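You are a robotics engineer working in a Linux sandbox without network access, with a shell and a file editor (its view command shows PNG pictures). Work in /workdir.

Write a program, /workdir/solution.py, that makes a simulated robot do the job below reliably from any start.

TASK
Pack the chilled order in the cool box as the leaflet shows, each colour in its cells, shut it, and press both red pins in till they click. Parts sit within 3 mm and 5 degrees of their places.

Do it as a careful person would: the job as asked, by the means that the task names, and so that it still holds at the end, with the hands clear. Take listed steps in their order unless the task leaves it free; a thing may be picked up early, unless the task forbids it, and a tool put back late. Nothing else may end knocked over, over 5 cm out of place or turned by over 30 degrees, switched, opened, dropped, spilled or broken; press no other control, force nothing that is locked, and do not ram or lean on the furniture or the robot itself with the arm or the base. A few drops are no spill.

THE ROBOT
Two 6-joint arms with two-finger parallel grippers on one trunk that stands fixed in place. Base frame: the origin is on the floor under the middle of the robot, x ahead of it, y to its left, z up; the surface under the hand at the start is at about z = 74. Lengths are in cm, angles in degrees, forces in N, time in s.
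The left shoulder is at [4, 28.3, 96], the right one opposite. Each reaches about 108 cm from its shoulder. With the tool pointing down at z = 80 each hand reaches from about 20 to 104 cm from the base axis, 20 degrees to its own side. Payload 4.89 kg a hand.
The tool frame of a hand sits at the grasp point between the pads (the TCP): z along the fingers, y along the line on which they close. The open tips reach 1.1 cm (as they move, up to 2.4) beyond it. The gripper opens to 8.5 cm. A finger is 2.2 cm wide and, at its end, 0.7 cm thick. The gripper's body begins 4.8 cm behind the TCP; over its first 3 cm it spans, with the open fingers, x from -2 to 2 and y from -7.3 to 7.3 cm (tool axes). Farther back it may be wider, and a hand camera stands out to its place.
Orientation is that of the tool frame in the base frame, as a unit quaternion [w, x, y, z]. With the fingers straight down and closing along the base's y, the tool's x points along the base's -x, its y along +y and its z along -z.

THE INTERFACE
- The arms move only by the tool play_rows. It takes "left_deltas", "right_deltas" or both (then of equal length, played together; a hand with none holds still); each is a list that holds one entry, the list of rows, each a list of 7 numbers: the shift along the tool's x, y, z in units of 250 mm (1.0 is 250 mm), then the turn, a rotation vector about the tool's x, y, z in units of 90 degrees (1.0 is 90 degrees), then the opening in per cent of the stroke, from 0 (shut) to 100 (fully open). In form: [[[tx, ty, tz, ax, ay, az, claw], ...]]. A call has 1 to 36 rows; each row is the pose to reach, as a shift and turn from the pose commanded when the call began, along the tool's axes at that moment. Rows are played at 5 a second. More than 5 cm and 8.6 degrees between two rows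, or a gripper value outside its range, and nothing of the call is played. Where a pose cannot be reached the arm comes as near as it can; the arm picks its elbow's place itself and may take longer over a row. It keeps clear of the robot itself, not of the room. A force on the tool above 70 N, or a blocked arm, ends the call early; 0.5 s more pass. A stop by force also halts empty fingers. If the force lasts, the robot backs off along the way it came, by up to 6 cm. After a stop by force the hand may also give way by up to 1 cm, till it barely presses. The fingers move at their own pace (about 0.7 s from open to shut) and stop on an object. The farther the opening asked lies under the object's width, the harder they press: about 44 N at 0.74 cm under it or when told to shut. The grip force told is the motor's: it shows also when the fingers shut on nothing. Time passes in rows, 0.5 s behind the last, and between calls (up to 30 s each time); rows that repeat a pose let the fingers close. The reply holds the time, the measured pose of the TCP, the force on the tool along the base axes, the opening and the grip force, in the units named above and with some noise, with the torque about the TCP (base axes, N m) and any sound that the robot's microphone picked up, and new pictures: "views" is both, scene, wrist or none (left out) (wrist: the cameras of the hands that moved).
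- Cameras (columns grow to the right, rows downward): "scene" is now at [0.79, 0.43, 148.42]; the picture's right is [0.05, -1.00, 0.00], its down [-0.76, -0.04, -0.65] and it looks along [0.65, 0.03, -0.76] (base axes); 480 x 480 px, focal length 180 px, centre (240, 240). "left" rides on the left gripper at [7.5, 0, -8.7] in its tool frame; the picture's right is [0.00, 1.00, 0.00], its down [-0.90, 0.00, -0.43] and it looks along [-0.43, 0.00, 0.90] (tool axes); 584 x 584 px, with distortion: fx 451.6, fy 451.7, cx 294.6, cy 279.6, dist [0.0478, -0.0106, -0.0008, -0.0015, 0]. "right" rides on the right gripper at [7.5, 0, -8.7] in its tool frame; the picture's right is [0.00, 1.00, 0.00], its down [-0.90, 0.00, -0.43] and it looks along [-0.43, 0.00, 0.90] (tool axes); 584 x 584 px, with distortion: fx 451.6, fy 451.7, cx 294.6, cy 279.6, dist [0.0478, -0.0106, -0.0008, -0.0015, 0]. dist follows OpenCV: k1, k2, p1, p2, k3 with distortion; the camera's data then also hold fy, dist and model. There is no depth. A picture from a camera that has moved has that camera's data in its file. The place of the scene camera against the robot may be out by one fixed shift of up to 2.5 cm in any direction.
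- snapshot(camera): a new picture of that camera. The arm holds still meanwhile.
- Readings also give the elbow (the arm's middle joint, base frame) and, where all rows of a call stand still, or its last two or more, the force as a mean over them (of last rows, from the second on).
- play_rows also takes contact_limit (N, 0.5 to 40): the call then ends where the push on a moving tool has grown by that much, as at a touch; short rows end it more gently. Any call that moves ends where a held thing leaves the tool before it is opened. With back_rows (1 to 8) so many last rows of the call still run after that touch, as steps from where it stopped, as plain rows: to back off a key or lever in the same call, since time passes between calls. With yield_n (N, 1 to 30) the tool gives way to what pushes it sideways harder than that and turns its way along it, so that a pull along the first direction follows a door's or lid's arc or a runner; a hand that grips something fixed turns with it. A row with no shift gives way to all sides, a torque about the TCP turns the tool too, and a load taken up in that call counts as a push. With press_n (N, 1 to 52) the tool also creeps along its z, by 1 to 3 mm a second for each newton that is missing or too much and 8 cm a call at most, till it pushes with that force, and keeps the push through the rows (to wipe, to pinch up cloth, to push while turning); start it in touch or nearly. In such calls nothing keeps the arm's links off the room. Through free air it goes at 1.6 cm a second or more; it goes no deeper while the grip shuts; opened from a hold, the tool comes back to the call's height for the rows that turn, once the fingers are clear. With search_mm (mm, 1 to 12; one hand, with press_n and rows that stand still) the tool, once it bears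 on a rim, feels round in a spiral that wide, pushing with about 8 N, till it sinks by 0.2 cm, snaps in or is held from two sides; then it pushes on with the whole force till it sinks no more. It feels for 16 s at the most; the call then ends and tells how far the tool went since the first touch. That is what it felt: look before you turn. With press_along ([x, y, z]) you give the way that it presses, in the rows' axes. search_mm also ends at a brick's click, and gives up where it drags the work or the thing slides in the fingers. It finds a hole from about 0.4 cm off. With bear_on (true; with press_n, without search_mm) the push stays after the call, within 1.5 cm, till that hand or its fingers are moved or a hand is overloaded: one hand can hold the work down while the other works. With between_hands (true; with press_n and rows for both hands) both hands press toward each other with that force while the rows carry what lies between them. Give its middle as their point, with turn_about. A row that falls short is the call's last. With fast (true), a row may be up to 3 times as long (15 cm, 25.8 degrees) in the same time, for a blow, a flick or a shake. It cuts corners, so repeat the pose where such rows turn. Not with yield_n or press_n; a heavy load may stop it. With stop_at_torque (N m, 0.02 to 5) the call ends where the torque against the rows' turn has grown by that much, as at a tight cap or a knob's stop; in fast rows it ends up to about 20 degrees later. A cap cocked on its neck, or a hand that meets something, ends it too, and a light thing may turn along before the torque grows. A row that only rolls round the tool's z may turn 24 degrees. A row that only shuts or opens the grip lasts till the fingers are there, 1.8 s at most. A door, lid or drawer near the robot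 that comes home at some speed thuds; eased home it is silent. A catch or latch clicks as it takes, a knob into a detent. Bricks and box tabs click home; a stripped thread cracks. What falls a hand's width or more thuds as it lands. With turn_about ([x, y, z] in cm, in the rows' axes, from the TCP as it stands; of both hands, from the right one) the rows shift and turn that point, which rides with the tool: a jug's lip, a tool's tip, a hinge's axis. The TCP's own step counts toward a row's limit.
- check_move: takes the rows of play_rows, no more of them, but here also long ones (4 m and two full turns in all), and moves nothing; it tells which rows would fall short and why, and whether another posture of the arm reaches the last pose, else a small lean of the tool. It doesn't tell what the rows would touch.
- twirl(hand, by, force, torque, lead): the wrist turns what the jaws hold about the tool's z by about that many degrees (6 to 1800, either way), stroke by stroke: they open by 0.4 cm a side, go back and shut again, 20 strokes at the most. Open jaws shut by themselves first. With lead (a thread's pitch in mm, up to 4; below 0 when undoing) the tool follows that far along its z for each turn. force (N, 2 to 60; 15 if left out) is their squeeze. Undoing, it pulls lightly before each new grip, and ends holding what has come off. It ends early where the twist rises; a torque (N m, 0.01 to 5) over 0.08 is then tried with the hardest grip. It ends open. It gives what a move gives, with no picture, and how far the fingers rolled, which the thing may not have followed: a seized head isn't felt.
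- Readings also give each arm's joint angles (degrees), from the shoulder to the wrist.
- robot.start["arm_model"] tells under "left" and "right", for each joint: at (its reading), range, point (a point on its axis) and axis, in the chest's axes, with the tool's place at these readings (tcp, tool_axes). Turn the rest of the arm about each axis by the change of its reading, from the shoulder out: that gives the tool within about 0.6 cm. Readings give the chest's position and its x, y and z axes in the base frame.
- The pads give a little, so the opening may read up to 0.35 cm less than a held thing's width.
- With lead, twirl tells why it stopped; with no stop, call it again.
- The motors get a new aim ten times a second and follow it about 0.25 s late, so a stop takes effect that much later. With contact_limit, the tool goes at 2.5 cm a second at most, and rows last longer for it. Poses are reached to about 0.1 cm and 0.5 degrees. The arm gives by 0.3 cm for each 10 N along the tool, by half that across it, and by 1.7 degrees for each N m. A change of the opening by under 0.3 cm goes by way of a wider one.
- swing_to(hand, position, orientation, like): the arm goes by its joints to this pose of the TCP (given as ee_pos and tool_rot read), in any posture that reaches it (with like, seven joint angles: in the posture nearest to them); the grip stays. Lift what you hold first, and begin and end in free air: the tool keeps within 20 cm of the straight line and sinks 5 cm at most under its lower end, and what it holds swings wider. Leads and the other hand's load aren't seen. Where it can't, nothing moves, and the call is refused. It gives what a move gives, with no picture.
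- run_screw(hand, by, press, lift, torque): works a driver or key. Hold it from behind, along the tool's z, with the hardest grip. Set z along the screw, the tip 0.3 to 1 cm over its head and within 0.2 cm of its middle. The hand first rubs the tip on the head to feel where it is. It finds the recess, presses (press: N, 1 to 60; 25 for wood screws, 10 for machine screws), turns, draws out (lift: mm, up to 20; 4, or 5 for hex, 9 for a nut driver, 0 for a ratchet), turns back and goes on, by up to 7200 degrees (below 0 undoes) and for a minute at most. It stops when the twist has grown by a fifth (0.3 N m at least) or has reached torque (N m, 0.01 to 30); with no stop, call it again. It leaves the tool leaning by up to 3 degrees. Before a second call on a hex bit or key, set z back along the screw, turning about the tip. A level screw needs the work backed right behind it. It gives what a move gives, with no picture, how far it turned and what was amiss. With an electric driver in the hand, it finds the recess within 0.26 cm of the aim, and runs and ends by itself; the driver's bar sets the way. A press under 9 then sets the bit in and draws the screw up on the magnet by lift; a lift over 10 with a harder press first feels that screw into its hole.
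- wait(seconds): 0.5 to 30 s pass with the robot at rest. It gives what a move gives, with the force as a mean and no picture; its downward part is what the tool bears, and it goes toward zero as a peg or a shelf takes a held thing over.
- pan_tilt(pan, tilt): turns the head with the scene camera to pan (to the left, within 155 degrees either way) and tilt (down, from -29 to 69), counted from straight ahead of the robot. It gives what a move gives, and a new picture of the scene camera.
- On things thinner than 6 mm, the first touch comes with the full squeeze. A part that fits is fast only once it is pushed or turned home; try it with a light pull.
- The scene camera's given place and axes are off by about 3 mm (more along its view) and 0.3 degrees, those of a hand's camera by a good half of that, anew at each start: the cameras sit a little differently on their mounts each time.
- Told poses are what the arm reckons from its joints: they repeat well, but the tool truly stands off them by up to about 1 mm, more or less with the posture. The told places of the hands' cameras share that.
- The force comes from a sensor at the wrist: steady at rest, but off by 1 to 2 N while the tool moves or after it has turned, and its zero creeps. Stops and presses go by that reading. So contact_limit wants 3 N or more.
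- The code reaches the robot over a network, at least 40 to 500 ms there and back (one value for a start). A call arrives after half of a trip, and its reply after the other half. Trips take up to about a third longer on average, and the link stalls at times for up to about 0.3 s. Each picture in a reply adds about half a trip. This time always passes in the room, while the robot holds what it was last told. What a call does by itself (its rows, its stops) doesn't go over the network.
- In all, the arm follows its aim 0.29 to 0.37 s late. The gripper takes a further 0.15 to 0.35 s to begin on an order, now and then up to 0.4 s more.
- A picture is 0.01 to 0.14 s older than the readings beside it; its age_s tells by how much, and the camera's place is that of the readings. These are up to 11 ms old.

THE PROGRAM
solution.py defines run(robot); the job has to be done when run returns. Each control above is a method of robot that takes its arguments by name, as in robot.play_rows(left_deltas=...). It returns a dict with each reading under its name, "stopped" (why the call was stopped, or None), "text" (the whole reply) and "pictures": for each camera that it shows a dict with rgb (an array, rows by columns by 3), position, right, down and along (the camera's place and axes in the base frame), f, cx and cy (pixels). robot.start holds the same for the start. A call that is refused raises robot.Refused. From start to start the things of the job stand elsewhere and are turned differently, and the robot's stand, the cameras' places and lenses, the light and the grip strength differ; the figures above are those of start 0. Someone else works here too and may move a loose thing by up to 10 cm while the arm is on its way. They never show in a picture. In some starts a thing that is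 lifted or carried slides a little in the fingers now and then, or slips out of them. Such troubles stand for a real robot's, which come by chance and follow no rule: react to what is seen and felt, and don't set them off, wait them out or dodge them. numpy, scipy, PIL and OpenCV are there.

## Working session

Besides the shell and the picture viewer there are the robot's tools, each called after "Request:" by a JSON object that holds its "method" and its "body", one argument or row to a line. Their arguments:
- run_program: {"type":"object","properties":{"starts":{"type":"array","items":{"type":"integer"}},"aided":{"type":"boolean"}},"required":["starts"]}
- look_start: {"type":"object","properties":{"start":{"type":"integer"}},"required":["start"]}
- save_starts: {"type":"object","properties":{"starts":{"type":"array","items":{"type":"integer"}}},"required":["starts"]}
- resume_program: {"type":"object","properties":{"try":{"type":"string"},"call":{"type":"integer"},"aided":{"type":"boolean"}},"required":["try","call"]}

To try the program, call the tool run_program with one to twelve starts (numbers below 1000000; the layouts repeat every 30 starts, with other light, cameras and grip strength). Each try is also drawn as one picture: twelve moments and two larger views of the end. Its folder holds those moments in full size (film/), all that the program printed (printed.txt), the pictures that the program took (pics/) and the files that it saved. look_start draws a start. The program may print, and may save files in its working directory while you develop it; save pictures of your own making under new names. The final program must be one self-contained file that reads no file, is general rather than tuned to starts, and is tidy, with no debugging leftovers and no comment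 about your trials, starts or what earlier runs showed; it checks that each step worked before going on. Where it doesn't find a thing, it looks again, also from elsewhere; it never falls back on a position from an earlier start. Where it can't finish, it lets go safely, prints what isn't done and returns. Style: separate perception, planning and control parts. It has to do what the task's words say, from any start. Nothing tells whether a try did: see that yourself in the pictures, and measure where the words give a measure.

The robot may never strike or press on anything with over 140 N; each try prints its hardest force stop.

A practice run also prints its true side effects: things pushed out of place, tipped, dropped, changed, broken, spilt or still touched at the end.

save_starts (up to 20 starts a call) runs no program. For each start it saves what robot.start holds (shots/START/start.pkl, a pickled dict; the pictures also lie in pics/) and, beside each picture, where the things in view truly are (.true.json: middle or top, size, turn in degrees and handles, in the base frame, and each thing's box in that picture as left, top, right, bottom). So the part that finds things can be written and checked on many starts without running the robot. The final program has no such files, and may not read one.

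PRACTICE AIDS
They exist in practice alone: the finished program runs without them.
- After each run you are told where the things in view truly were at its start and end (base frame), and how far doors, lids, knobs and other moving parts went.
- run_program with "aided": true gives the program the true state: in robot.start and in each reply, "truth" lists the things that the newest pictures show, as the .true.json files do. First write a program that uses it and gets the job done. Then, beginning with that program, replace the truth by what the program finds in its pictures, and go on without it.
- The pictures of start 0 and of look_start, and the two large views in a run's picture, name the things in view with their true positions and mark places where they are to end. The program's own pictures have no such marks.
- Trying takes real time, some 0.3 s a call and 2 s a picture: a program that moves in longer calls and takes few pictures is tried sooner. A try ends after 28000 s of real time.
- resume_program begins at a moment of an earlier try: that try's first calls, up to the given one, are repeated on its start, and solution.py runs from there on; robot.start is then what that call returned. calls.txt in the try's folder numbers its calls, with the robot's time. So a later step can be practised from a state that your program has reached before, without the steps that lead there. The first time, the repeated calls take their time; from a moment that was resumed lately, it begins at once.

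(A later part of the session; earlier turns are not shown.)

View /workdir/runs/002_start1/pics/000_scene.png

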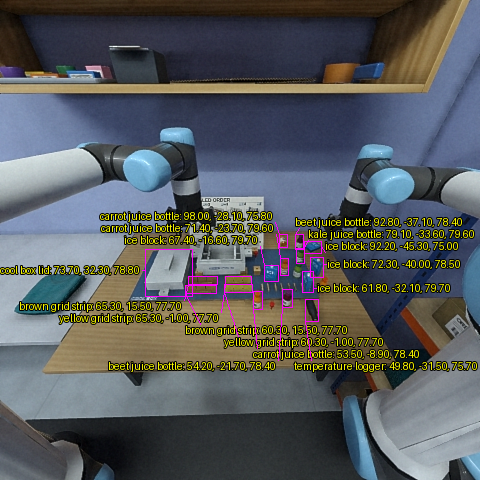

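View /workdir/runs/002_start1/pics/000_left.png

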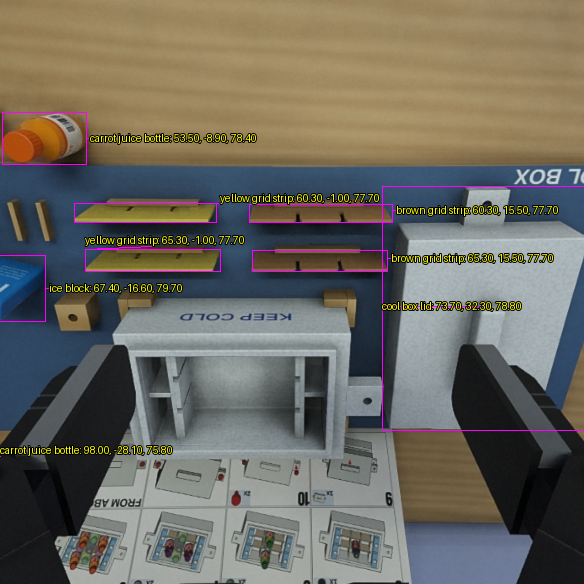

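View /workdir/runs/002_start1/pics/000_right.png

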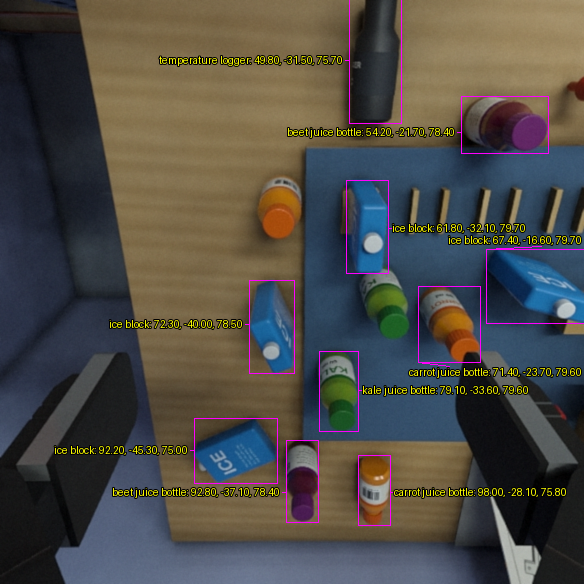

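```bash
cd /workdir; python3 - <<'E'
import json,glob
for s in range(20):
    d=json.load(open(f'shots/{s}/pics/000_scene.true.json'))
    print('---',s)
    for t in d['things']:
        print('  ',t['name'],t['centre'],t['yaw'],t['tilt'],t['foot_top_z'], {k:v for k,v in t.items() if k not in('name','centre','yaw','tilt','foot_top_z','box','size')})
E
```

```text
--- 0
   cool box lid [55.7, 37.1, 78.8] 180.0 0 [75.2, 82.4] {}
   ice block [47.8, 5.6, 78.5] 44.0 0 [74.0, 83.1] {}
   ice block [45.3, -5.6, 76.8] -81.0 90 [74.0, 79.6] {}
   ice block [91.9, -28.7, 75.0] -105.0 90 [74.0, 76.1] {}
   ice block [45.8, -14.4, 78.5] 177.0 0 [74.0, 83.1] {}
   brown grid strip [60.3, 20.5, 77.7] -90.0 0 [75.2, 80.2] {}
   yellow grid strip [60.3, 4.0, 77.7] -90.0 0 [75.2, 80.2] {}
   brown grid strip [55.3, 20.5, 77.7] -90.0 0 [75.2, 80.2] {}
   yellow grid strip [55.3, 4.0, 77.7] -90.0 0 [75.2, 80.2] {}
   carrot juice bottle [79.6, -12.1, 79.6] 158.0 0 [75.2, 84.0] {}
   kale juice bottle [72.0, -8.7, 79.6] 138.0 0 [75.2, 84.0] {}
   carrot juice bottle [52.2, -10.0, 79.6] -76.0 0 [75.2, 84.0] {}
   beet juice bottle [63.8, -19.7, 79.6] 174.0 0 [75.2, 84.0] {}
   temperature logger [55.8, -39.7, 75.7] -180.0 90 [73.3, 78.2] {}
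   beet juice bottle [51.8, -21.3, 79.6] 39.0 0 [75.2, 84.0] {}
   carrot juice bottle [75.1, -19.7, 79.6] -175.0 0 [75.2, 84.0] {}
--- 1
   cool box lid [73.7, 32.3, 78.8] -179.0 0 [75.2, 82.4] {}
   ice block [67.4, -16.6, 79.7] -16.0 0 [75.2, 84.3] {}
   ice block [72.3, -40.0, 78.5] -68.0 0 [74.0, 83.1] {}
   ice block [92.2, -45.3, 75.0] -166.0 90 [74.0, 76.1] {}
   ice block [61.8, -32.1, 79.7] -90.0 0 [75.2, 84.3] {}
   brown grid strip [65.3, 15.5, 77.7] -90.0 0 [75.2, 80.2] {}
   yellow grid strip [65.3, -1.0, 77.7] -90.0 0 [75.2, 80.2] {}
   brown grid strip [60.3, 15.5, 77.7] -90.0 0 [75.2, 80.2] {}
   yellow grid strip [60.3, -1.0, 77.7] -90.0 0 [75.2, 80.2] {}
   carrot juice bottle [53.5, -8.9, 78.4] 106.0 0 [74.0, 82.8] {}
   kale juice bottle [79.1, -33.6, 79.6] -62.0 0 [75.2, 84.0] {}
   carrot juice bottle [71.4, -23.7, 79.6] -90.0 0 [75.2, 84.0] {}
   beet juice bottle [92.8, -37.1, 78.4] 18.0 0 [74.0, 82.8] {}
   temperature logger [49.8, -31.5, 75.7] -91.0 90 [73.4, 78.1] {}
   beet juice bottle [54.2, -21.7, 78.4] 93.0 0 [74.0, 82.8] {}
   carrot juice bottle [98.0, -28.1, 75.8] 92.0 90 [73.6, 77.9] {}
--- 2
   cool box lid [53.0, 27.3, 78.8] -12.0 0 [75.2, 82.4] {}
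   ice block [37.9, -14.1, 75.0] 16.0 90 [74.0, 76.1] {}
   ice block [84.1, -29.2, 78.5] -80.0 0 [74.0, 83.1] {}
   ice block [87.1, -44.9, 75.0] -5.0 90 [74.0, 76.1] {}
   ice block [49.4, -46.8, 79.7] 19.0 0 [75.2, 84.3] {}
   brown grid strip [55.3, 5.5, 77.7] -90.0 0 [75.2, 80.2] {}
   yellow grid strip [55.3, -11.0, 77.7] -90.0 0 [75.2, 80.2] {}
   brown grid strip [50.3, 5.5, 77.7] -90.0 0 [75.2, 80.2] {}
   yellow grid strip [50.3, -11.0, 77.7] -90.0 0 [75.2, 80.2] {}
   carrot juice bottle [46.5, -10.1, 79.6] -154.0 0 [75.2, 84.0] {}
   kale juice bottle [76.5, -24.6, 79.6] -14.0 0 [75.2, 84.0] {}
   carrot juice bottle [75.7, -40.8, 79.6] -98.0 0 [75.2, 84.0] {}
   beet juice bottle [68.7, -43.5, 79.6] -109.0 0 [75.2, 84.0] {}
   temperature logger [55.2, -39.3, 79.5] -17.0 0 [75.2, 83.8] {}
   beet juice bottle [41.8, -29.1, 78.4] -40.0 0 [74.0, 82.8] {}
   carrot juice bottle [75.8, -33.7, 79.6] -90.0 0 [75.2, 84.0] {}
--- 3
   cool box lid [76.3, 41.7, 78.8] 179.0 0 [75.2, 82.4] {}
   ice block [57.2, -23.0, 78.5] 134.0 0 [74.0, 83.1] {}
   ice block [85.2, -38.2, 76.8] -170.0 90 [74.0, 79.6] {}
   ice block [66.0, -37.1, 78.5] 53.0 0 [74.0, 83.1] {}
   ice block [69.4, -30.2, 79.7] 159.0 0 [75.2, 84.3] {}
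   brown grid strip [70.3, 20.5, 77.7] -90.0 0 [75.2, 80.2] {}
   yellow grid strip [70.3, 4.0, 77.7] -90.0 0 [75.2, 80.2] {}
   brown grid strip [65.3, 20.5, 77.7] -90.0 0 [75.2, 80.2] {}
   yellow grid strip [65.3, 4.0, 77.7] -90.0 0 [75.2, 80.2] {}
   carrot juice bottle [98.6, -24.2, 78.4] -113.0 0 [74.0, 82.8] {}
   kale juice bottle [54.1, -8.9, 75.8] 90.0 90 [73.6, 77.9] {}
   carrot juice bottle [91.5, -17.8, 79.6] -159.0 0 [75.2, 84.0] {}
   beet juice bottle [72.6, -5.7, 79.6] 83.0 0 [75.2, 84.0] {}
   temperature logger [78.9, -36.1, 78.3] 60.0 0 [74.0, 82.6] {}
   beet juice bottle [93.3, -30.7, 79.6] 162.0 0 [75.2, 84.0] {}
   carrot juice bottle [77.7, -30.5, 79.6] 0.0 0 [75.2, 84.0] {}
--- 4
   cool box lid [63.8, 38.9, 78.8] -28.0 0 [75.2, 82.4] {}
   ice block [66.8, -22.1, 79.7] -178.0 0 [75.2, 84.3] {}
   ice block [40.8, -20.8, 75.0] -40.0 90 [74.0, 76.1] {}
   ice block [48.4, -46.1, 78.5] 37.0 0 [74.0, 83.1] {}
   ice block [75.7, -37.0, 79.7] -137.0 0 [75.2, 84.3] {}
   brown grid strip [55.3, 10.5, 77.7] -90.0 0 [75.2, 80.2] {}
   yellow grid strip [55.3, -6.0, 77.7] -90.0 0 [75.2, 80.2] {}
   brown grid strip [50.3, 10.5, 77.7] -90.0 0 [75.2, 80.2] {}
   yellow grid strip [50.3, -6.0, 77.7] -90.0 0 [75.2, 80.2] {}
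   carrot juice bottle [63.1, -37.5, 79.6] -174.0 0 [75.2, 84.0] {}
   kale juice bottle [61.0, -31.3, 79.6] 20.0 0 [75.2, 84.0] {}
   carrot juice bottle [46.5, -38.3, 79.6] -12.0 0 [75.2, 84.0] {}
   beet juice bottle [39.4, -30.2, 75.8] -88.0 90 [73.4, 78.2] {}
   temperature logger [84.1, -30.2, 78.3] 168.0 0 [74.0, 82.6] {}
   beet juice bottle [58.5, -22.8, 79.6] 117.0 0 [75.2, 84.0] {}
   carrot juice bottle [83.4, -38.4, 78.4] 13.0 0 [74.0, 82.8] {}
--- 5
   cool box lid [69.4, 49.2, 78.8] 98.0 0 [75.2, 82.4] {}
   ice block [78.1, -13.5, 79.7] -74.0 0 [75.2, 84.3] {}
   ice block [70.0, -12.3, 79.7] 81.0 0 [75.2, 84.3] {}
   ice block [42.6, -4.1, 76.8] 99.0 90 [74.0, 79.6] {}
   ice block [43.4, 1.4, 76.8] -93.0 90 [74.0, 79.6] {}
   brown grid strip [60.3, 20.5, 77.7] -90.0 0 [75.2, 80.2] {}
   yellow grid strip [60.3, 4.0, 77.7] -90.0 0 [75.2, 80.2] {}
   brown grid strip [55.3, 20.5, 77.7] -90.0 0 [75.2, 80.2] {}
   yellow grid strip [55.3, 4.0, 77.7] -90.0 0 [75.2, 80.2] {}
   carrot juice bottle [53.5, -31.6, 79.6] -52.0 0 [75.2, 84.0] {}
   kale juice bottle [72.0, -36.1, 78.4] 179.0 0 [74.0, 82.8] {}
   carrot juice bottle [60.8, -19.9, 79.6] -18.0 0 [75.2, 84.0] {}
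   beet juice bottle [70.3, -23.5, 79.6] -96.0 0 [75.2, 84.0] {}
   temperature logger [47.7, -13.1, 78.3] -180.0 0 [74.0, 82.6] {}
   beet juice bottle [83.2, -31.7, 79.6] -175.0 0 [75.2, 84.0] {}
   carrot juice bottle [84.1, -19.4, 79.6] -115.0 0 [75.2, 84.0] {}
--- 6
   cool box lid [73.8, 34.5, 78.8] 0.0 0 [75.2, 82.4] {}
   ice block [47.9, -11.1, 76.8] -89.0 90 [74.0, 79.6] {}
   ice block [48.8, 14.8, 75.0] -171.0 90 [74.0, 76.1] {}
   ice block [65.1, -43.4, 75.0] 27.0 90 [74.0, 76.1] {}
   ice block [78.7, -34.1, 79.7] -178.0 0 [75.2, 84.3] {}
   brown grid strip [65.3, 15.5, 77.7] -90.0 0 [75.2, 80.2] {}
   yellow grid strip [65.3, -1.0, 77.7] -90.0 0 [75.2, 80.2] {}
   brown grid strip [60.3, 15.5, 77.7] -90.0 0 [75.2, 80.2] {}
   yellow grid strip [60.3, -1.0, 77.7] -90.0 0 [75.2, 80.2] {}
   carrot juice bottle [52.0, -22.9, 78.4] 99.0 0 [74.0, 82.8] {}
   kale juice bottle [92.8, -21.8, 78.4] 35.0 0 [74.0, 82.8] {}
   carrot juice bottle [74.8, -41.6, 78.4] 45.0 0 [74.0, 82.8] {}
   beet juice bottle [84.8, -34.7, 79.6] 19.0 0 [75.2, 84.0] {}
   temperature logger [92.2, -30.4, 78.3] -67.0 0 [74.0, 82.6] {}
   beet juice bottle [51.3, -16.2, 78.4] -143.0 0 [74.0, 82.8] {}
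   carrot juice bottle [72.8, -34.3, 79.6] -164.0 0 [75.2, 84.0] {}
--- 7
   cool box lid [59.0, 43.6, 78.8] -158.0 0 [75.2, 82.4] {}
   ice block [41.0, -1.2, 75.0] -180.0 90 [74.0, 76.1] {}
   ice block [40.0, 17.3, 75.0] 23.0 90 [74.0, 76.1] {}
   ice block [41.3, -8.1, 78.5] 113.0 0 [74.0, 83.1] {}
   ice block [57.0, -5.8, 79.7] -89.0 0 [75.2, 84.3] {}
   brown grid strip [55.3, 20.5, 77.7] -90.0 0 [75.2, 80.2] {}
   yellow grid strip [55.3, 4.0, 77.7] -90.0 0 [75.2, 80.2] {}
   brown grid strip [50.3, 20.5, 77.7] -90.0 0 [75.2, 80.2] {}
   yellow grid strip [50.3, 4.0, 77.7] -90.0 0 [75.2, 80.2] {}
   carrot juice bottle [38.9, -21.5, 75.8] -87.0 90 [73.6, 77.9] {}
   kale juice bottle [82.8, -15.3, 78.4] -14.0 0 [74.0, 82.8] {}
   carrot juice bottle [73.0, -36.4, 78.4] 9.0 0 [74.0, 82.8] {}
   beet juice bottle [51.4, -30.7, 79.6] -62.0 0 [75.2, 84.0] {}
   temperature logger [73.1, -20.4, 79.5] 42.0 0 [75.2, 83.8] {}
   beet juice bottle [76.9, -14.2, 79.6] -83.0 0 [75.2, 84.0] {}
   carrot juice bottle [60.9, -34.5, 78.4] -15.0 0 [74.0, 82.8] {}
--- 8
   cool box lid [71.2, 42.4, 78.8] 1.0 0 [75.2, 82.4] {}
   ice block [53.9, 15.7, 76.8] -95.0 90 [74.0, 79.6] {}
   ice block [99.2, -16.3, 78.5] 173.0 0 [74.0, 83.1] {}
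   ice block [91.6, -39.8, 75.0] -2.0 90 [74.0, 76.1] {}
   ice block [72.0, -30.3, 79.7] 101.0 0 [75.2, 84.3] {}
   brown grid strip [70.3, 20.5, 77.7] -90.0 0 [75.2, 80.2] {}
   yellow grid strip [70.3, 4.0, 77.7] -90.0 0 [75.2, 80.2] {}
   brown grid strip [65.3, 20.5, 77.7] -90.0 0 [75.2, 80.2] {}
   yellow grid strip [65.3, 4.0, 77.7] -90.0 0 [75.2, 80.2] {}
   carrot juice bottle [84.0, -7.3, 79.6] -173.0 0 [75.2, 84.0] {}
   kale juice bottle [97.4, -23.5, 78.4] 133.0 0 [74.0, 82.8] {}
   carrot juice bottle [61.4, -2.5, 79.6] 30.0 0 [75.2, 84.0] {}
   beet juice bottle [75.0, -9.0, 79.6] -64.0 0 [75.2, 84.0] {}
   temperature logger [83.4, -38.9, 75.7] 180.0 90 [73.7, 77.7] {}
   beet juice bottle [82.7, -14.2, 79.6] 108.0 0 [75.2, 84.0] {}
   carrot juice bottle [84.9, -23.4, 79.6] 107.0 0 [75.2, 84.0] {}
--- 9
   cool box lid [67.3, 43.7, 78.8] 22.0 0 [75.2, 82.4] {}
   ice block [50.6, 5.2, 75.0] 86.0 90 [74.0, 76.1] {}
   ice block [78.5, -38.6, 75.0] -157.0 90 [74.0, 76.1] {}
   ice block [51.3, -2.2, 78.5] -118.0 0 [74.0, 83.1] {}
   ice block [47.6, -19.7, 75.0] 105.0 90 [74.0, 76.1] {}
   brown grid strip [65.3, 20.5, 77.7] -90.0 0 [75.2, 80.2] {}
   yellow grid strip [65.3, 4.0, 77.7] -90.0 0 [75.2, 80.2] {}
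   brown grid strip [60.3, 20.5, 77.7] -90.0 0 [75.2, 80.2] {}
   yellow grid strip [60.3, 4.0, 77.7] -90.0 0 [75.2, 80.2] {}
   carrot juice bottle [85.8, -22.1, 79.6] -161.0 0 [75.2, 84.0] {}
   kale juice bottle [81.4, -8.5, 79.6] 95.0 0 [75.2, 84.0] {}
   carrot juice bottle [86.2, -29.5, 79.6] -53.0 0 [75.2, 84.0] {}
   beet juice bottle [98.2, -18.1, 75.8] 89.0 90 [73.6, 77.9] {}
   temperature logger [57.7, -20.7, 79.5] 95.0 0 [75.2, 83.8] {}
   beet juice bottle [66.4, -8.6, 79.6] -43.0 0 [75.2, 84.0] {}
   carrot juice bottle [93.1, -26.4, 78.4] 121.0 0 [74.0, 82.8] {}
--- 10
   cool box lid [66.1, 39.2, 78.8] -3.0 0 [75.2, 82.4] {}
   ice block [48.3, -18.4, 78.5] -75.0 0 [74.0, 83.1] {}
   ice block [44.6, -14.7, 75.0] 171.0 90 [74.0, 76.1] {}
   ice block [74.5, -30.4, 79.7] 10.0 0 [75.2, 84.3] {}
   ice block [55.3, -43.0, 75.0] 97.0 90 [74.0, 76.1] {}
   brown grid strip [60.3, 15.5, 77.7] -90.0 0 [75.2, 80.2] {}
   yellow grid strip [60.3, -1.0, 77.7] -90.0 0 [75.2, 80.2] {}
   brown grid strip [55.3, 15.5, 77.7] -90.0 0 [75.2, 80.2] {}
   yellow grid strip [55.3, -1.0, 77.7] -90.0 0 [75.2, 80.2] {}
   carrot juice bottle [79.8, -40.1, 78.4] -87.0 0 [74.0, 82.8] {}
   kale juice bottle [71.9, -15.6, 79.6] 159.0 0 [75.2, 84.0] {}
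   carrot juice bottle [61.0, -17.5, 79.6] 34.0 0 [75.2, 84.0] {}
   beet juice bottle [93.2, -23.7, 75.8] -86.0 90 [73.6, 77.9] {}
   temperature logger [74.7, -23.0, 79.5] 107.0 0 [75.2, 83.8] {}
   beet juice bottle [81.2, -14.2, 79.6] -24.0 0 [75.2, 84.0] {}
   carrot juice bottle [84.7, -30.3, 79.6] 178.0 0 [75.2, 84.0] {}
--- 11
   cool box lid [63.9, 30.3, 78.8] -100.0 0 [75.2, 82.4] {}
   ice block [57.7, -36.3, 79.7] 2.0 0 [75.2, 84.3] {}
   ice block [40.6, -43.7, 75.0] 99.0 90 [74.0, 76.1] {}
   ice block [52.4, -49.7, 78.5] -83.0 0 [74.0, 83.1] {}
   ice block [43.1, -11.5, 78.5] 108.0 0 [74.0, 83.1] {}
   brown grid strip [55.3, 5.5, 77.7] -90.0 0 [75.2, 80.2] {}
   yellow grid strip [55.3, -11.0, 77.7] -90.0 0 [75.2, 80.2] {}
   brown grid strip [50.3, 5.5, 77.7] -90.0 0 [75.2, 80.2] {}
   yellow grid strip [50.3, -11.0, 77.7] -90.0 0 [75.2, 80.2] {}
   carrot juice bottle [67.8, -38.5, 79.6] 2.0 0 [75.2, 84.0] {}
   kale juice bottle [71.5, -24.5, 79.6] 63.0 0 [75.2, 84.0] {}
   carrot juice bottle [62.7, -31.1, 79.6] -104.0 0 [75.2, 84.0] {}
   beet juice bottle [75.8, -36.4, 79.6] -74.0 0 [75.2, 84.0] {}
   temperature logger [42.2, -22.8, 78.3] 167.0 0 [74.0, 82.6] {}
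   beet juice bottle [63.9, -52.0, 78.4] -116.0 0 [74.0, 82.8] {}
   carrot juice bottle [78.5, -48.9, 78.4] 47.0 0 [74.0, 82.8] {}
--- 12
   cool box lid [72.4, 41.7, 78.8] 10.0 0 [75.2, 82.4] {}
   ice block [56.8, -13.5, 79.7] -90.0 0 [75.2, 84.3] {}
   ice block [65.4, -16.9, 79.7] 77.0 0 [75.2, 84.3] {}
   ice block [71.9, -23.8, 79.7] -178.0 0 [75.2, 84.3] {}
   ice block [42.2, -31.4, 75.0] 2.0 90 [74.0, 76.1] {}
   brown grid strip [60.3, 15.5, 77.7] -90.0 0 [75.2, 80.2] {}
   yellow grid strip [60.3, -1.0, 77.7] -90.0 0 [75.2, 80.2] {}
   brown grid strip [55.3, 15.5, 77.7] -90.0 0 [75.2, 80.2] {}
   yellow grid strip [55.3, -1.0, 77.7] -90.0 0 [75.2, 80.2] {}
   carrot juice bottle [90.1, -27.0, 78.4] 79.0 0 [74.0, 82.8] {}
   kale juice bottle [74.4, -42.1, 78.4] -143.0 0 [74.0, 82.8] {}
   carrot juice bottle [43.6, 3.3, 75.8] 91.0 90 [73.3, 78.3] {}
   beet juice bottle [83.8, -22.9, 79.6] 119.0 0 [75.2, 84.0] {}
   temperature logger [59.9, -39.6, 78.3] 138.0 0 [74.0, 82.6] {}
   beet juice bottle [88.5, -35.9, 78.4] 136.0 0 [74.0, 82.8] {}
   carrot juice bottle [48.5, -23.5, 78.4] 77.0 0 [74.0, 82.8] {}
--- 13
   cool box lid [77.4, 30.2, 78.8] 94.0 0 [75.2, 82.4] {}
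   ice block [78.5, -49.2, 78.5] 81.0 0 [74.0, 83.1] {}
   ice block [68.7, -50.0, 78.5] -93.0 0 [74.0, 83.1] {}
   ice block [52.6, -37.0, 78.5] 53.0 0 [74.0, 83.1] {}
   ice block [87.5, -50.6, 78.5] -80.0 0 [74.0, 83.1] {}
   brown grid strip [65.3, 5.5, 77.7] -90.0 0 [75.2, 80.2] {}
   yellow grid strip [65.3, -11.0, 77.7] -90.0 0 [75.2, 80.2] {}
   brown grid strip [60.3, 5.5, 77.7] -90.0 0 [75.2, 80.2] {}
   yellow grid strip [60.3, -11.0, 77.7] -90.0 0 [75.2, 80.2] {}
   carrot juice bottle [82.8, -44.0, 79.6] -79.0 0 [75.2, 84.0] {}
   kale juice bottle [82.8, -31.1, 79.6] -32.0 0 [75.2, 84.0] {}
   carrot juice bottle [50.3, -14.2, 75.8] 92.0 90 [73.3, 78.3] {}
   beet juice bottle [94.4, -31.3, 78.4] -152.0 0 [74.0, 82.8] {}
   temperature logger [62.3, -51.0, 78.3] -17.0 0 [74.0, 82.6] {}
   beet juice bottle [53.1, -44.4, 78.4] 25.0 0 [74.0, 82.8] {}
   carrot juice bottle [87.6, -37.5, 79.6] -101.0 0 [75.2, 84.0] {}
--- 14
   cool box lid [66.0, 40.6, 78.8] 165.0 0 [75.2, 82.4] {}
   ice block [62.4, -13.5, 79.7] 130.0 0 [75.2, 84.3] {}
   ice block [63.8, -31.3, 79.7] -117.0 0 [75.2, 84.3] {}
   ice block [74.3, -23.6, 79.7] -16.0 0 [75.2, 84.3] {}
   ice block [47.1, -16.8, 78.5] 7.0 0 [74.0, 83.1] {}
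   brown grid strip [60.3, 15.5, 77.7] -90.0 0 [75.2, 80.2] {}
   yellow grid strip [60.3, -1.0, 77.7] -90.0 0 [75.2, 80.2] {}
   brown grid strip [55.3, 15.5, 77.7] -90.0 0 [75.2, 80.2] {}
   yellow grid strip [55.3, -1.0, 77.7] -90.0 0 [75.2, 80.2] {}
   carrot juice bottle [61.0, -38.9, 78.4] 7.0 0 [74.0, 82.8] {}
   kale juice bottle [67.0, -20.5, 79.6] 162.0 0 [75.2, 84.0] {}
   carrot juice bottle [93.1, -37.0, 75.8] -90.0 90 [73.3, 78.3] {}
   beet juice bottle [78.1, -30.4, 79.6] 149.0 0 [75.2, 84.0] {}
   temperature logger [55.8, -39.0, 78.3] -171.0 0 [74.0, 82.6] {}
   beet juice bottle [88.8, -27.6, 78.4] -120.0 0 [74.0, 82.8] {}
   carrot juice bottle [77.3, -41.1, 78.4] 99.0 0 [74.0, 82.8] {}
--- 15
   cool box lid [62.3, 39.0, 78.8] -168.0 0 [75.2, 82.4] {}
   ice block [47.6, 9.1, 78.5] -139.0 0 [74.0, 83.1] {}
   ice block [64.1, -30.0, 79.7] 146.0 0 [75.2, 84.3] {}
   ice block [72.4, -38.9, 78.5] 95.0 0 [74.0, 83.1] {}
   ice block [58.5, -38.8, 78.5] 80.0 0 [74.0, 83.1] {}
   brown grid strip [60.3, 15.5, 77.7] -90.0 0 [75.2, 80.2] {}
   yellow grid strip [60.3, -1.0, 77.7] -90.0 0 [75.2, 80.2] {}
   brown grid strip [55.3, 15.5, 77.7] -90.0 0 [75.2, 80.2] {}
   yellow grid strip [55.3, -1.0, 77.7] -90.0 0 [75.2, 80.2] {}
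   carrot juice bottle [81.4, -40.9, 78.4] 98.0 0 [74.0, 82.8] {}
   kale juice bottle [44.4, -3.3, 75.8] 90.0 90 [73.6, 77.9] {}
   carrot juice bottle [43.6, -23.1, 75.8] -89.0 90 [73.6, 77.9] {}
   beet juice bottle [79.1, -34.9, 79.6] -24.0 0 [75.2, 84.0] {}
   temperature logger [63.0, -22.8, 79.5] -75.0 0 [75.2, 83.8] {}
   beet juice bottle [75.8, -27.5, 79.6] -77.0 0 [75.2, 84.0] {}
   carrot juice bottle [48.4, -30.1, 78.4] 13.0 0 [74.0, 82.8] {}
--- 16
   cool box lid [63.0, 46.5, 78.8] 131.0 0 [75.2, 82.4] {}
   ice block [57.1, -25.9, 79.7] -47.0 0 [75.2, 84.3] {}
   ice block [48.4, -34.4, 78.5] -121.0 0 [74.0, 83.1] {}
   ice block [70.6, -17.8, 79.7] 92.0 0 [75.2, 84.3] {}
   ice block [63.3, -19.7, 79.7] 11.0 0 [75.2, 84.3] {}
   brown grid strip [55.3, 20.5, 77.7] -90.0 0 [75.2, 80.2] {}
   yellow grid strip [55.3, 4.0, 77.7] -90.0 0 [75.2, 80.2] {}
   brown grid strip [50.3, 20.5, 77.7] -90.0 0 [75.2, 80.2] {}
   yellow grid strip [50.3, 4.0, 77.7] -90.0 0 [75.2, 80.2] {}
   carrot juice bottle [43.0, -17.4, 78.4] 82.0 0 [74.0, 82.8] {}
   kale juice bottle [75.8, -11.5, 79.6] -90.0 0 [75.2, 84.0] {}
   carrot juice bottle [38.7, 8.2, 75.8] -90.0 90 [73.3, 78.3] {}
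   beet juice bottle [71.0, -34.5, 78.4] -23.0 0 [74.0, 82.8] {}
   temperature logger [41.7, -11.6, 78.3] -8.0 0 [74.0, 82.6] {}
   beet juice bottle [85.8, -15.6, 78.4] 95.0 0 [74.0, 82.8] {}
   carrot juice bottle [80.0, -18.2, 79.6] 134.0 0 [75.2, 84.0] {}
--- 17
   cool box lid [65.1, 35.0, 78.8] 17.0 0 [75.2, 82.4] {}
   ice block [45.8, 2.1, 78.5] -58.0 0 [74.0, 83.1] {}
   ice block [48.2, -6.9, 78.5] 141.0 0 [74.0, 83.1] {}
   ice block [63.8, -20.9, 79.7] -122.0 0 [75.2, 84.3] {}
   ice block [45.5, -24.0, 78.5] 30.0 0 [74.0, 83.1] {}
   brown grid strip [60.3, 10.5, 77.7] -90.0 0 [75.2, 80.2] {}
   yellow grid strip [60.3, -6.0, 77.7] -90.0 0 [75.2, 80.2] {}
   brown grid strip [55.3, 10.5, 77.7] -90.0 0 [75.2, 80.2] {}
   yellow grid strip [55.3, -6.0, 77.7] -90.0 0 [75.2, 80.2] {}
   carrot juice bottle [48.7, -37.7, 78.4] -88.0 0 [74.0, 82.8] {}
   kale juice bottle [83.2, -35.6, 79.6] -118.0 0 [75.2, 84.0] {}
   carrot juice bottle [52.8, -22.0, 79.6] -31.0 0 [75.2, 84.0] {}
   beet juice bottle [79.9, -48.0, 75.8] 0.0 90 [73.6, 77.9] {}
   temperature logger [66.5, -44.4, 78.3] -13.0 0 [74.0, 82.6] {}
   beet juice bottle [91.8, -26.2, 78.4] -127.0 0 [74.0, 82.8] {}
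   carrot juice bottle [85.2, -27.2, 79.6] 51.0 0 [75.2, 84.0] {}
--- 18
   cool box lid [67.0, 48.0, 78.8] 137.0 0 [75.2, 82.4] {}
   ice block [64.9, -20.2, 79.7] -86.0 0 [75.2, 84.3] {}
   ice block [52.7, -20.5, 79.7] -25.0 0 [75.2, 84.3] {}
   ice block [42.7, 12.1, 75.0] 174.0 90 [74.0, 76.1] {}
   ice block [64.4, -13.0, 79.7] -61.0 0 [75.2, 84.3] {}
   brown grid strip [60.3, 20.5, 77.7] -90.0 0 [75.2, 80.2] {}
   yellow grid strip [60.3, 4.0, 77.7] -90.0 0 [75.2, 80.2] {}
   brown grid strip [55.3, 20.5, 77.7] -90.0 0 [75.2, 80.2] {}
   yellow grid strip [55.3, 4.0, 77.7] -90.0 0 [75.2, 80.2] {}
   carrot juice bottle [80.4, -30.0, 79.6] -160.0 0 [75.2, 84.0] {}
   kale juice bottle [92.4, -18.9, 75.8] 90.0 90 [73.6, 77.9] {}
   carrot juice bottle [67.3, -29.0, 79.6] -35.0 0 [75.2, 84.0] {}
   beet juice bottle [73.1, -35.4, 78.4] -71.0 0 [74.0, 82.8] {}
   temperature logger [65.7, -36.8, 78.3] 39.0 0 [74.0, 82.6] {}
   beet juice bottle [74.0, -9.5, 79.6] 108.0 0 [75.2, 84.0] {}
   carrot juice bottle [80.2, -15.4, 79.6] 84.0 0 [75.2, 84.0] {}
--- 19
   cool box lid [69.9, 35.5, 78.8] 0.0 0 [75.2, 82.4] {}
   ice block [49.7, -5.2, 75.0] -163.0 90 [74.0, 76.1] {}
   ice block [73.3, -27.2, 79.7] 66.0 0 [75.2, 84.3] {}
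   ice block [92.8, -22.9, 78.5] -8.0 0 [74.0, 83.1] {}
   ice block [77.8, -43.2, 75.0] -73.0 90 [74.0, 76.1] {}
   brown grid strip [65.3, 15.5, 77.7] -90.0 0 [75.2, 80.2] {}
   yellow grid strip [65.3, -1.0, 77.7] -90.0 0 [75.2, 80.2] {}
   brown grid strip [60.3, 15.5, 77.7] -90.0 0 [75.2, 80.2] {}
   yellow grid strip [60.3, -1.0, 77.7] -90.0 0 [75.2, 80.2] {}
   carrot juice bottle [79.4, -15.8, 79.6] -28.0 0 [75.2, 84.0] {}
   kale juice bottle [66.3, -29.5, 79.6] 116.0 0 [75.2, 84.0] {}
   carrot juice bottle [82.0, -22.2, 79.6] -66.0 0 [75.2, 84.0] {}
   beet juice bottle [94.4, -33.9, 78.4] 126.0 0 [74.0, 82.8] {}
   temperature logger [70.2, -39.6, 78.3] -145.0 0 [74.0, 82.6] {}
   beet juice bottle [73.3, -13.9, 79.6] 28.0 0 [75.2, 84.0] {}
   carrot juice bottle [84.1, -30.0, 79.6] 147.0 0 [75.2, 84.0] {}
```

```bash
cd /workdir; mkdir -p tmp; python3 - <<'E'
from PIL import Image
ims=[Image.open(f'shots/{s}/pics/000_scene.png') for s in range(12)]
W=Image.new('RGB',(4*480,3*480))
for i,im in enumerate(ims): W.paste(im,((i%4)*480,(i//4)*480))
W.save('tmp/m.png')
E
```

```text
(no output)
```

View /workdir/tmp/m.png

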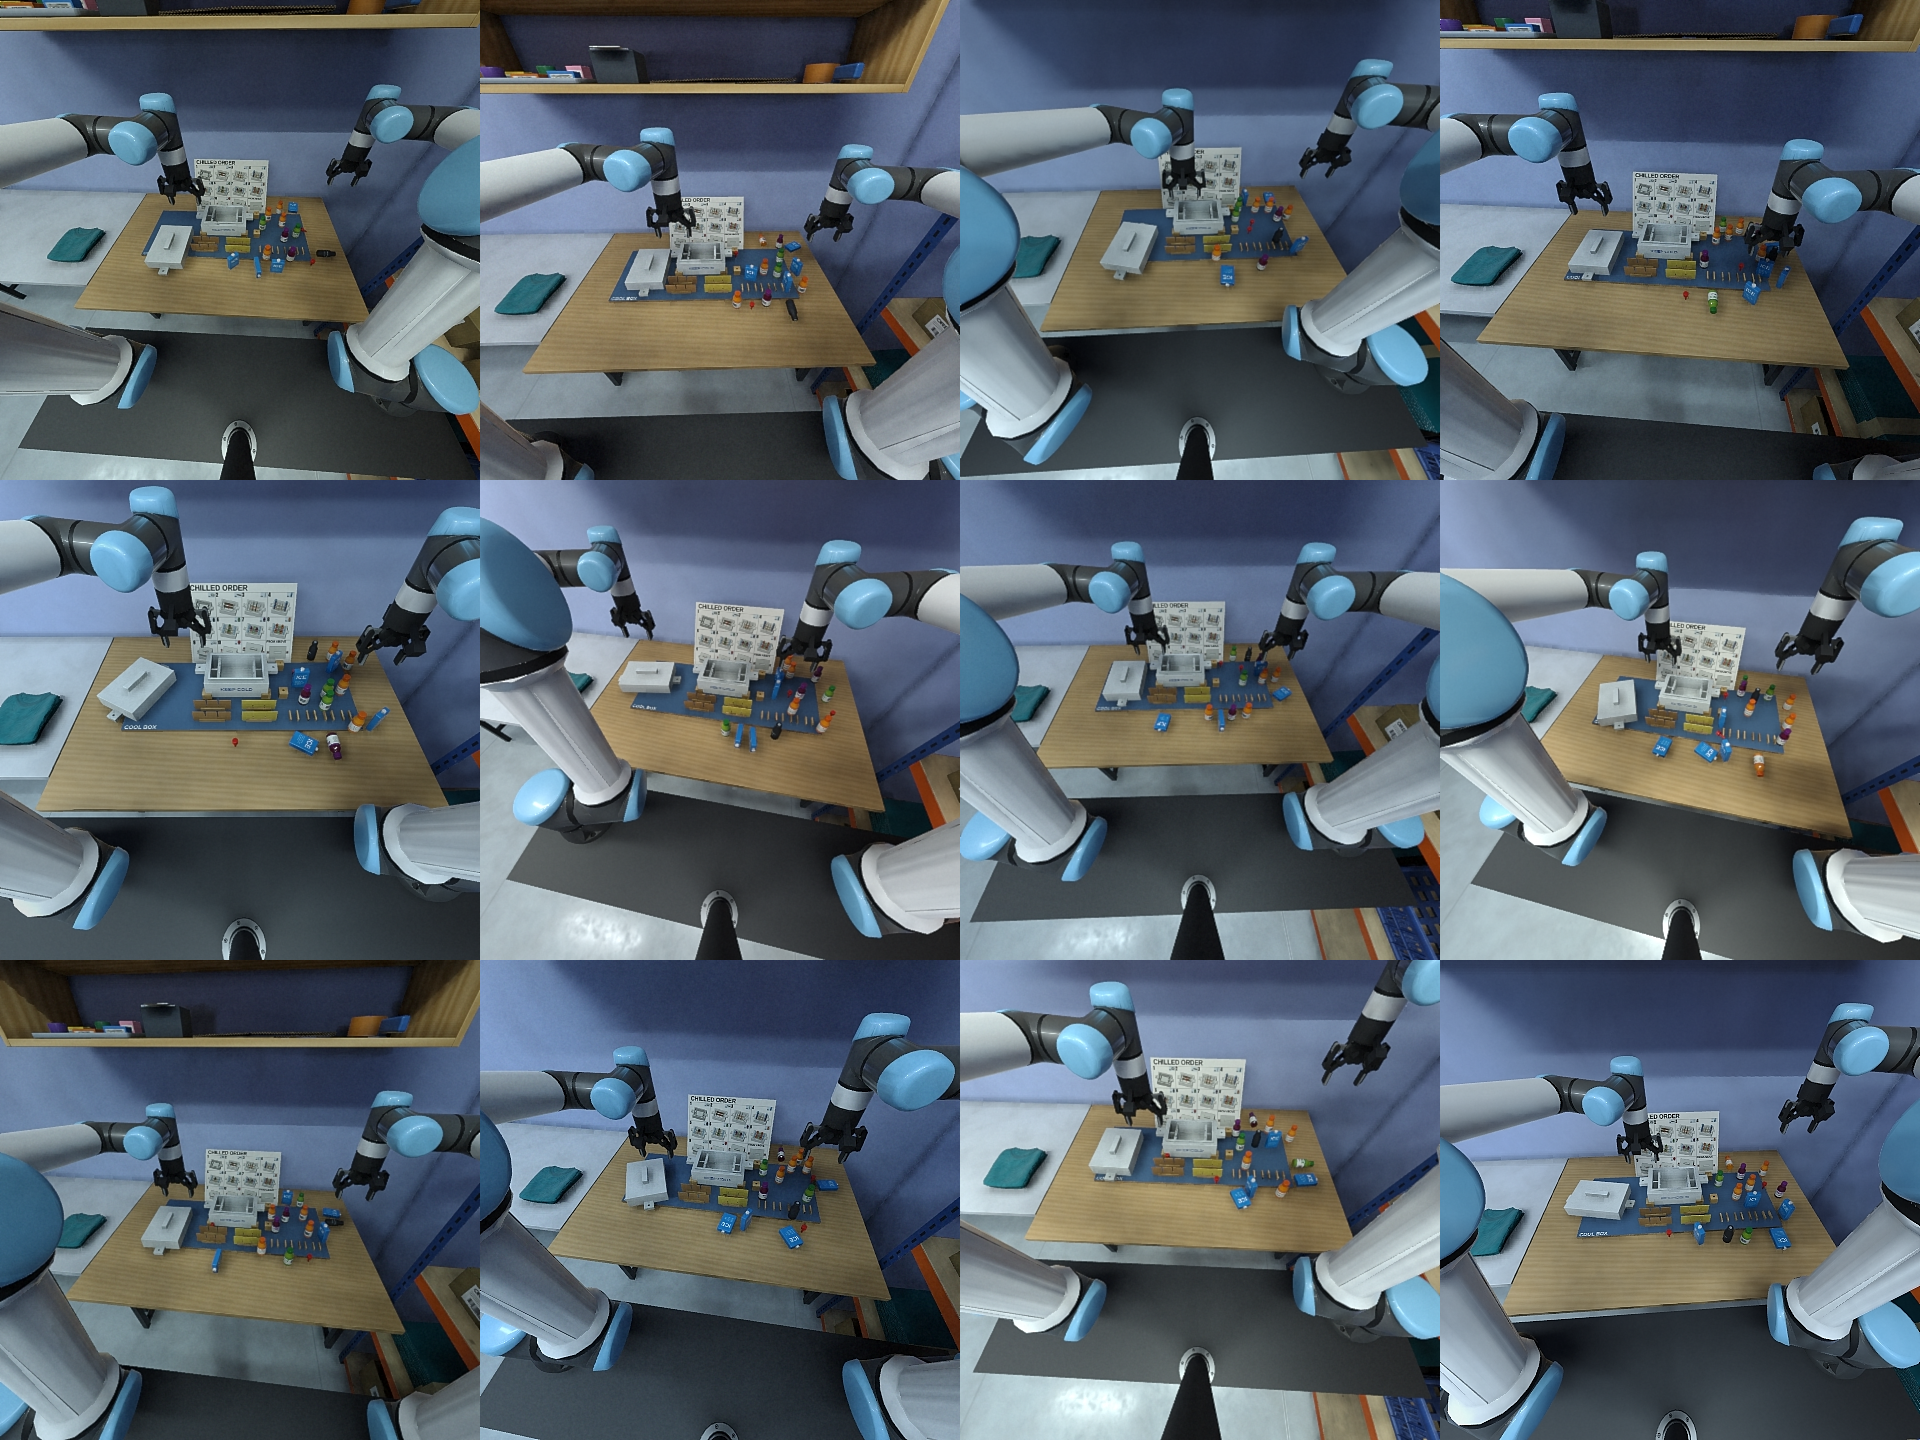

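```bash
cd /workdir; mkdir -p dev; cat > dev/base.py <<'E'
import numpy as np, pickle
from scipy.spatial.transform import Rotation as Rot, Slerp
def q2R(q): return Rot.from_quat([q[1],q[2],q[3],q[0]]).as_matrix()
def R2q(R):
    q=Rot.from_matrix(R).as_quat(); return [float(q[3]),float(q[0]),float(q[1]),float(q[2])]
DOWN=np.diag([-1.,1.,-1.])
def Rz(a): return Rot.from_euler('z',a,degrees=True).as_matrix()
def Ry(a): return Rot.from_euler('y',a,degrees=True).as_matrix()
def Rx(a): return Rot.from_euler('x',a,degrees=True).as_matrix()
class Arm:
    def __init__(s,robot,side):
        s.r=robot; s.side=side; s.upd(robot.start); s.claw=100.
    def upd(s,d):
        s.last=d; s.p=np.array(d[s.side+'_ee_pos'],float); s.R=q2R(d[s.side+'_tool_rot'])
    def go(s,p,R=None,claw=None,step=4.0,astep=8.0,hold=1,**kw):
        R=s.R if R is None else R
        if claw is not None: s.claw=claw
        p=np.array(p,float)
        while True:
            d=s.R.T@(p-s.p); rv=Rot.from_matrix(s.R.T@R).as_rotvec()
            n=max(1,int(np.ceil(max(np.linalg.norm(d)/step,np.degrees(np.linalg.norm(rv))/astep))))
            m=min(n,34)
            rows=[[*(d*k/n/25),*(rv*k/n/(np.pi/2)),s.claw] for k in range(1,m+1)]
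            rows+= [rows[-1]]*hold
            rows=[[float(x) for x in r] for r in rows]
            o=s.r.play_rows(**{s.side+'_deltas':[rows]},**kw); s.upd(o)
            if m==n or o['stopped']: return o
SH=[]
def snap(robot,cam,tag=''):
    o=robot.snapshot(camera=cam); SH.append((tag,cam,o['pictures'][cam],{k:v for k,v in o.items() if k not in('pictures',)}))
    pickle.dump(SH,open('shots.pkl','wb')); return o['pictures'][cam]
E
cat dev/base.py > solution.py; cat >> solution.py <<'E'
def run(robot):
    L=Arm(robot,'left'); R=Arm(robot,'right')
    o=L.go([50,45,112]); print(o['text'])
    for i,(p,Rm) in enumerate([
        ([72,9,108],Ry(-35)@DOWN),
        ([80,16,106],Ry(-35)@DOWN),
        ([80,2,106],Ry(-35)@DOWN),
        ([80,16,98],Ry(-35)@DOWN),
        ([80,2,98],Ry(-35)@DOWN),
        ([74,9,100],Ry(25.5)@DOWN),
        ([68,9,97],DOWN),
        ([56,9,97],DOWN),
        ([58,-15,97],DOWN),
        ([50,-15,90],Ry(-30)@DOWN),
        ([60,-5,105],DOWN),
        ]):
        o=R.go(p,Rm); print(i,o['stopped'],R.p,o['right_joint angles'])
        snap(robot,'right')
    print(o['text'])
    print([k for k in o])
E
```

```text
(no output)
```

Request:
{"method": "run_program", "body": {
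  "starts": [0],
  "aided": true
}}

```text
start 0: the program ran to its end; ended at 27 s after 23 calls; force stops 0; side effects: none; picture: runs/003_start0/film.png
truly, at the start (base frame, cm): cool box lid middle [55.7, 37.1, 78.8], turned 180.0 degrees; ice block middle [47.8, 5.6, 78.5], turned 44.0 degrees; ice block middle [45.3, -5.6, 76.8], turned -81.0 degrees; ice block middle [91.9, -28.7, 75.0], turned -105.0 degrees; ice block middle [45.8, -14.4, 78.5], turned 177.0 degrees; brown grid strip middle [60.3, 20.5, 77.7], turned -90.0 degrees; yellow grid strip middle [60.3, 4.0, 77.7], turned -90.0 degrees; brown grid strip middle [55.3, 20.5, 77.7], turned -90.0 degrees; yellow grid strip middle [55.3, 4.0, 77.7], turned -90.0 degrees; carrot juice bottle middle [79.6, -12.1, 79.6], turned 158.0 degrees; kale juice bottle middle [72.0, -8.7, 79.6], turned 138.0 degrees; carrot juice bottle middle [52.2, -10.0, 79.6], turned -76.0 degrees; beet juice bottle middle [63.8, -19.7, 79.6], turned 174.0 degrees; temperature logger middle [55.8, -39.7, 75.7], turned -180.0 degrees; beet juice bottle middle [51.8, -21.3, 79.6], turned 39.0 degrees; carrot juice bottle middle [75.1, -19.7, 79.6], turned -175.0 degrees
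truly, at the end (base frame, cm): cool box lid middle [55.7, 37.1, 78.8], turned 180.0 degrees; ice block middle [47.8, 5.6, 78.5], turned 44.0 degrees; ice block middle [45.3, -5.6, 76.8], turned -81.0 degrees; ice block middle [91.9, -28.7, 75.0], turned -105.0 degrees; ice block middle [45.8, -14.4, 78.5], turned 177.0 degrees; brown grid strip middle [60.3, 20.5, 77.7], turned -90.0 degrees; yellow grid strip middle [60.3, 4.0, 77.7], turned -90.0 degrees; brown grid strip middle [55.3, 20.5, 77.7], turned -90.0 degrees; yellow grid strip middle [55.3, 4.0, 77.7], turned -90.0 degrees; carrot juice bottle middle [79.6, -12.1, 79.6], turned 158.0 degrees; kale juice bottle middle [72.0, -8.7, 79.6], turned 138.0 degrees; carrot juice bottle middle [52.2, -10.0, 79.6], turned -76.0 degrees; beet juice bottle middle [63.8, -19.7, 79.6], turned 174.0 degrees; temperature logger middle [55.8, -39.7, 75.7], turned -180.0 degrees; beet juice bottle middle [51.8, -21.3, 79.6], turned 39.0 degrees; carrot juice bottle middle [75.1, -19.7, 79.6], turned -175.0 degrees
 107.73]
right_tool_rot: [0.001, -0.001, 1.0, -0.001]
right_contact_force: [0.2, -0.2, 0.1]
right_ft_torque: [0.03, 0.02, 0.01]
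right_grip_width: 8.51
right_grasp_force: 0.0
right_joint angles: [-8.3, 15.0, 0.0, 82.5, 97.6, 90.1, -8.4]
right_elbow: [17.0, -42.91, 137.1]
left joints allow a turn about the tool's z of: [150.0, -190.0]
chest position: [0.0, -0.0, 96.02]
chest axes: [[1.0, 0.0001, 0.0], [-0.0001, 1.0, 0.0], [0.0, 0.0, 1.0]]
head pan, tilt: [2.6, 49.2]
0 None [ 72.03   8.97 108.  ] [33.7, 35.5, 0.0, 65.7, 131.0, 108.6, 28.8]
1 None [ 79.98  16.04 106.  ] [34.7, 54.2, 0.0, 35.9, 120.4, 108.9, 29.3]
2 None [ 79.98   1.99 106.08] [25.8, 38.6, 0.0, 64.3, 135.5, 104.5, 21.8]
3 None [79.97 16.   97.88] [34.7, 55.9, 0.0, 44.4, 130.1, 109.0, 29.4]
4 None [79.93  1.96 98.08] [25.8, 42.1, 0.0, 70.4, 144.9, 104.5, 21.8]
5 None [75.75  6.78 99.4 ] [25.0, 68.0, 0.0, 3.3, 65.1, 86.9, 25.1]
6 None [67.99  8.95 96.92] [29.8, 45.3, 0.0, 51.7, 97.1, 90.2, 29.7]
7 None [56.    9.08 97.06] [34.8, 32.0, 0.0, 74.1, 106.1, 90.2, 34.7]
8 None [ 57.99 -15.05  97.01] [14.0, 15.3, 0.0, 98.4, 113.4, 89.6, 14.3]
9 None [ 49.98 -15.08  89.97] [21.5, 10.2, 0.0, 133.4, 171.7, 100.5, 18.6]
10 None [ 59.88  -4.96 104.98] [22.7, 21.1, 0.0, 78.5, 99.7, 90.1, 22.6]
t: 27.0
left_ee_pos: [49.99, 45.01, 112.03]
left_tool_rot: [0.0, 0.0, 1.0, 0.0]
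left_contact_force: [-0.6, 0.2, -0.6]
left_ft_torque: [-0.02, -0.08, 0.0]
left_grip_width: 8.51
left_grasp_force: 0.2
left_joint angles: [-21.6, -9.7, 0.0, 102.1, 92.5, 90.0, -21.6]
left_elbow: [-0.42, 38.69, 137.89]
right_ee_pos: [59.88, -4.96, 104.98]
right_tool_rot: [0.002, -0.001, 1.0, 0.0]
right_contact_force: [0.2, -0.7, 0.0]
right_ft_torque: [0.09, 0.01, 0.0]
right_grip_width: 8.51
right_grasp_force: 0.1
right_joint angles: [22.7, 21.1, 0.0, 78.5, 99.7, 90.1, 22.6]
right_elbow: [19.79, -35.39, 135.7]
right joints allow a turn about the tool's z of: [150.0, -190.0]
chest position: [0.0, -0.0, 96.02]
chest axes: [[1.0, 0.0001, 0.0], [-0.0001, 1.0, 0.0], [0.0, 0.0, 1.0]]
head pan, tilt: [2.6, 49.2]
['stopped', 'text', 't', 'left_ee_pos', 'left_tool_rot', 'left_contact_force', 'left_ft_torque', 'left_grip_width', 'left_grasp_force', 'left_joint angles', 'left_elbow', 'right_ee_pos', 'right_tool_rot', 'right_contact_force', 'right_ft_torque', 'right_grip_width', 'right_grasp_force', 'right_joint angles', 'right_elbow', "right joints allow a turn about the tool's z of", 'chest position', 'chest axes', 'head pan, tilt', 'truth', 'pictures']
```

```bash
cd /workdir; ls runs/003_start0 runs/003_start0/pics; cat > dev/mont.py <<'E'
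import sys
from PIL import Image
# usage: mont.py out cols scale rot180 files...
out,cols,sc,rot=sys.argv[1],int(sys.argv[2]),float(sys.argv[3]),int(sys.argv[4])
ims=[Image.open(f).convert('RGB') for f in sys.argv[5:]]
ims=[im.rotate(180) if rot else im for im in ims]
ims=[im.resize((int(im.width*sc),int(im.height*sc)),Image.LANCZOS) for im in ims]
w=max(i.width for i in ims);h=max(i.height for i in ims)
W=Image.new('RGB',(cols*w,((len(ims)+cols-1)//cols)*h))
for i,im in enumerate(ims): W.paste(im,((i%cols)*w,(i//cols)*h))
W.save(out)
E
f=($(ls runs/003_start0/pics/*right.png)); echo ${f[@]}; python3 dev/mont.py tmp/m.png 1 2 1 ${f[1]}
```

```text
runs/003_start0:
calls.txt
film
film.png
pics
printed.txt
shots.pkl
solution.py

runs/003_start0/pics:
000_left.json
000_left.png
000_right.json
000_right.png
000_scene.json
000_scene.png
004_right.json
004_right.png
006_right.json
006_right.png
008_right.json
008_right.png
011_right.json
011_right.png
013_right.json
013_right.png
015_right.json
015_right.png
018_right.json
018_right.png
020_right.json
020_right.png
022_right.json
022_right.png
025_right.json
025_right.png
027_right.json
027_right.png
runs/003_start0/pics/000_right.png runs/003_start0/pics/004_right.png runs/003_start0/pics/006_right.png runs/003_start0/pics/008_right.png runs/003_start0/pics/011_right.png runs/003_start0/pics/013_right.png runs/003_start0/pics/015_right.png runs/003_start0/pics/018_right.png runs/003_start0/pics/020_right.png runs/003_start0/pics/022_right.png runs/003_start0/pics/025_right.png runs/003_start0/pics/027_right.png
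```

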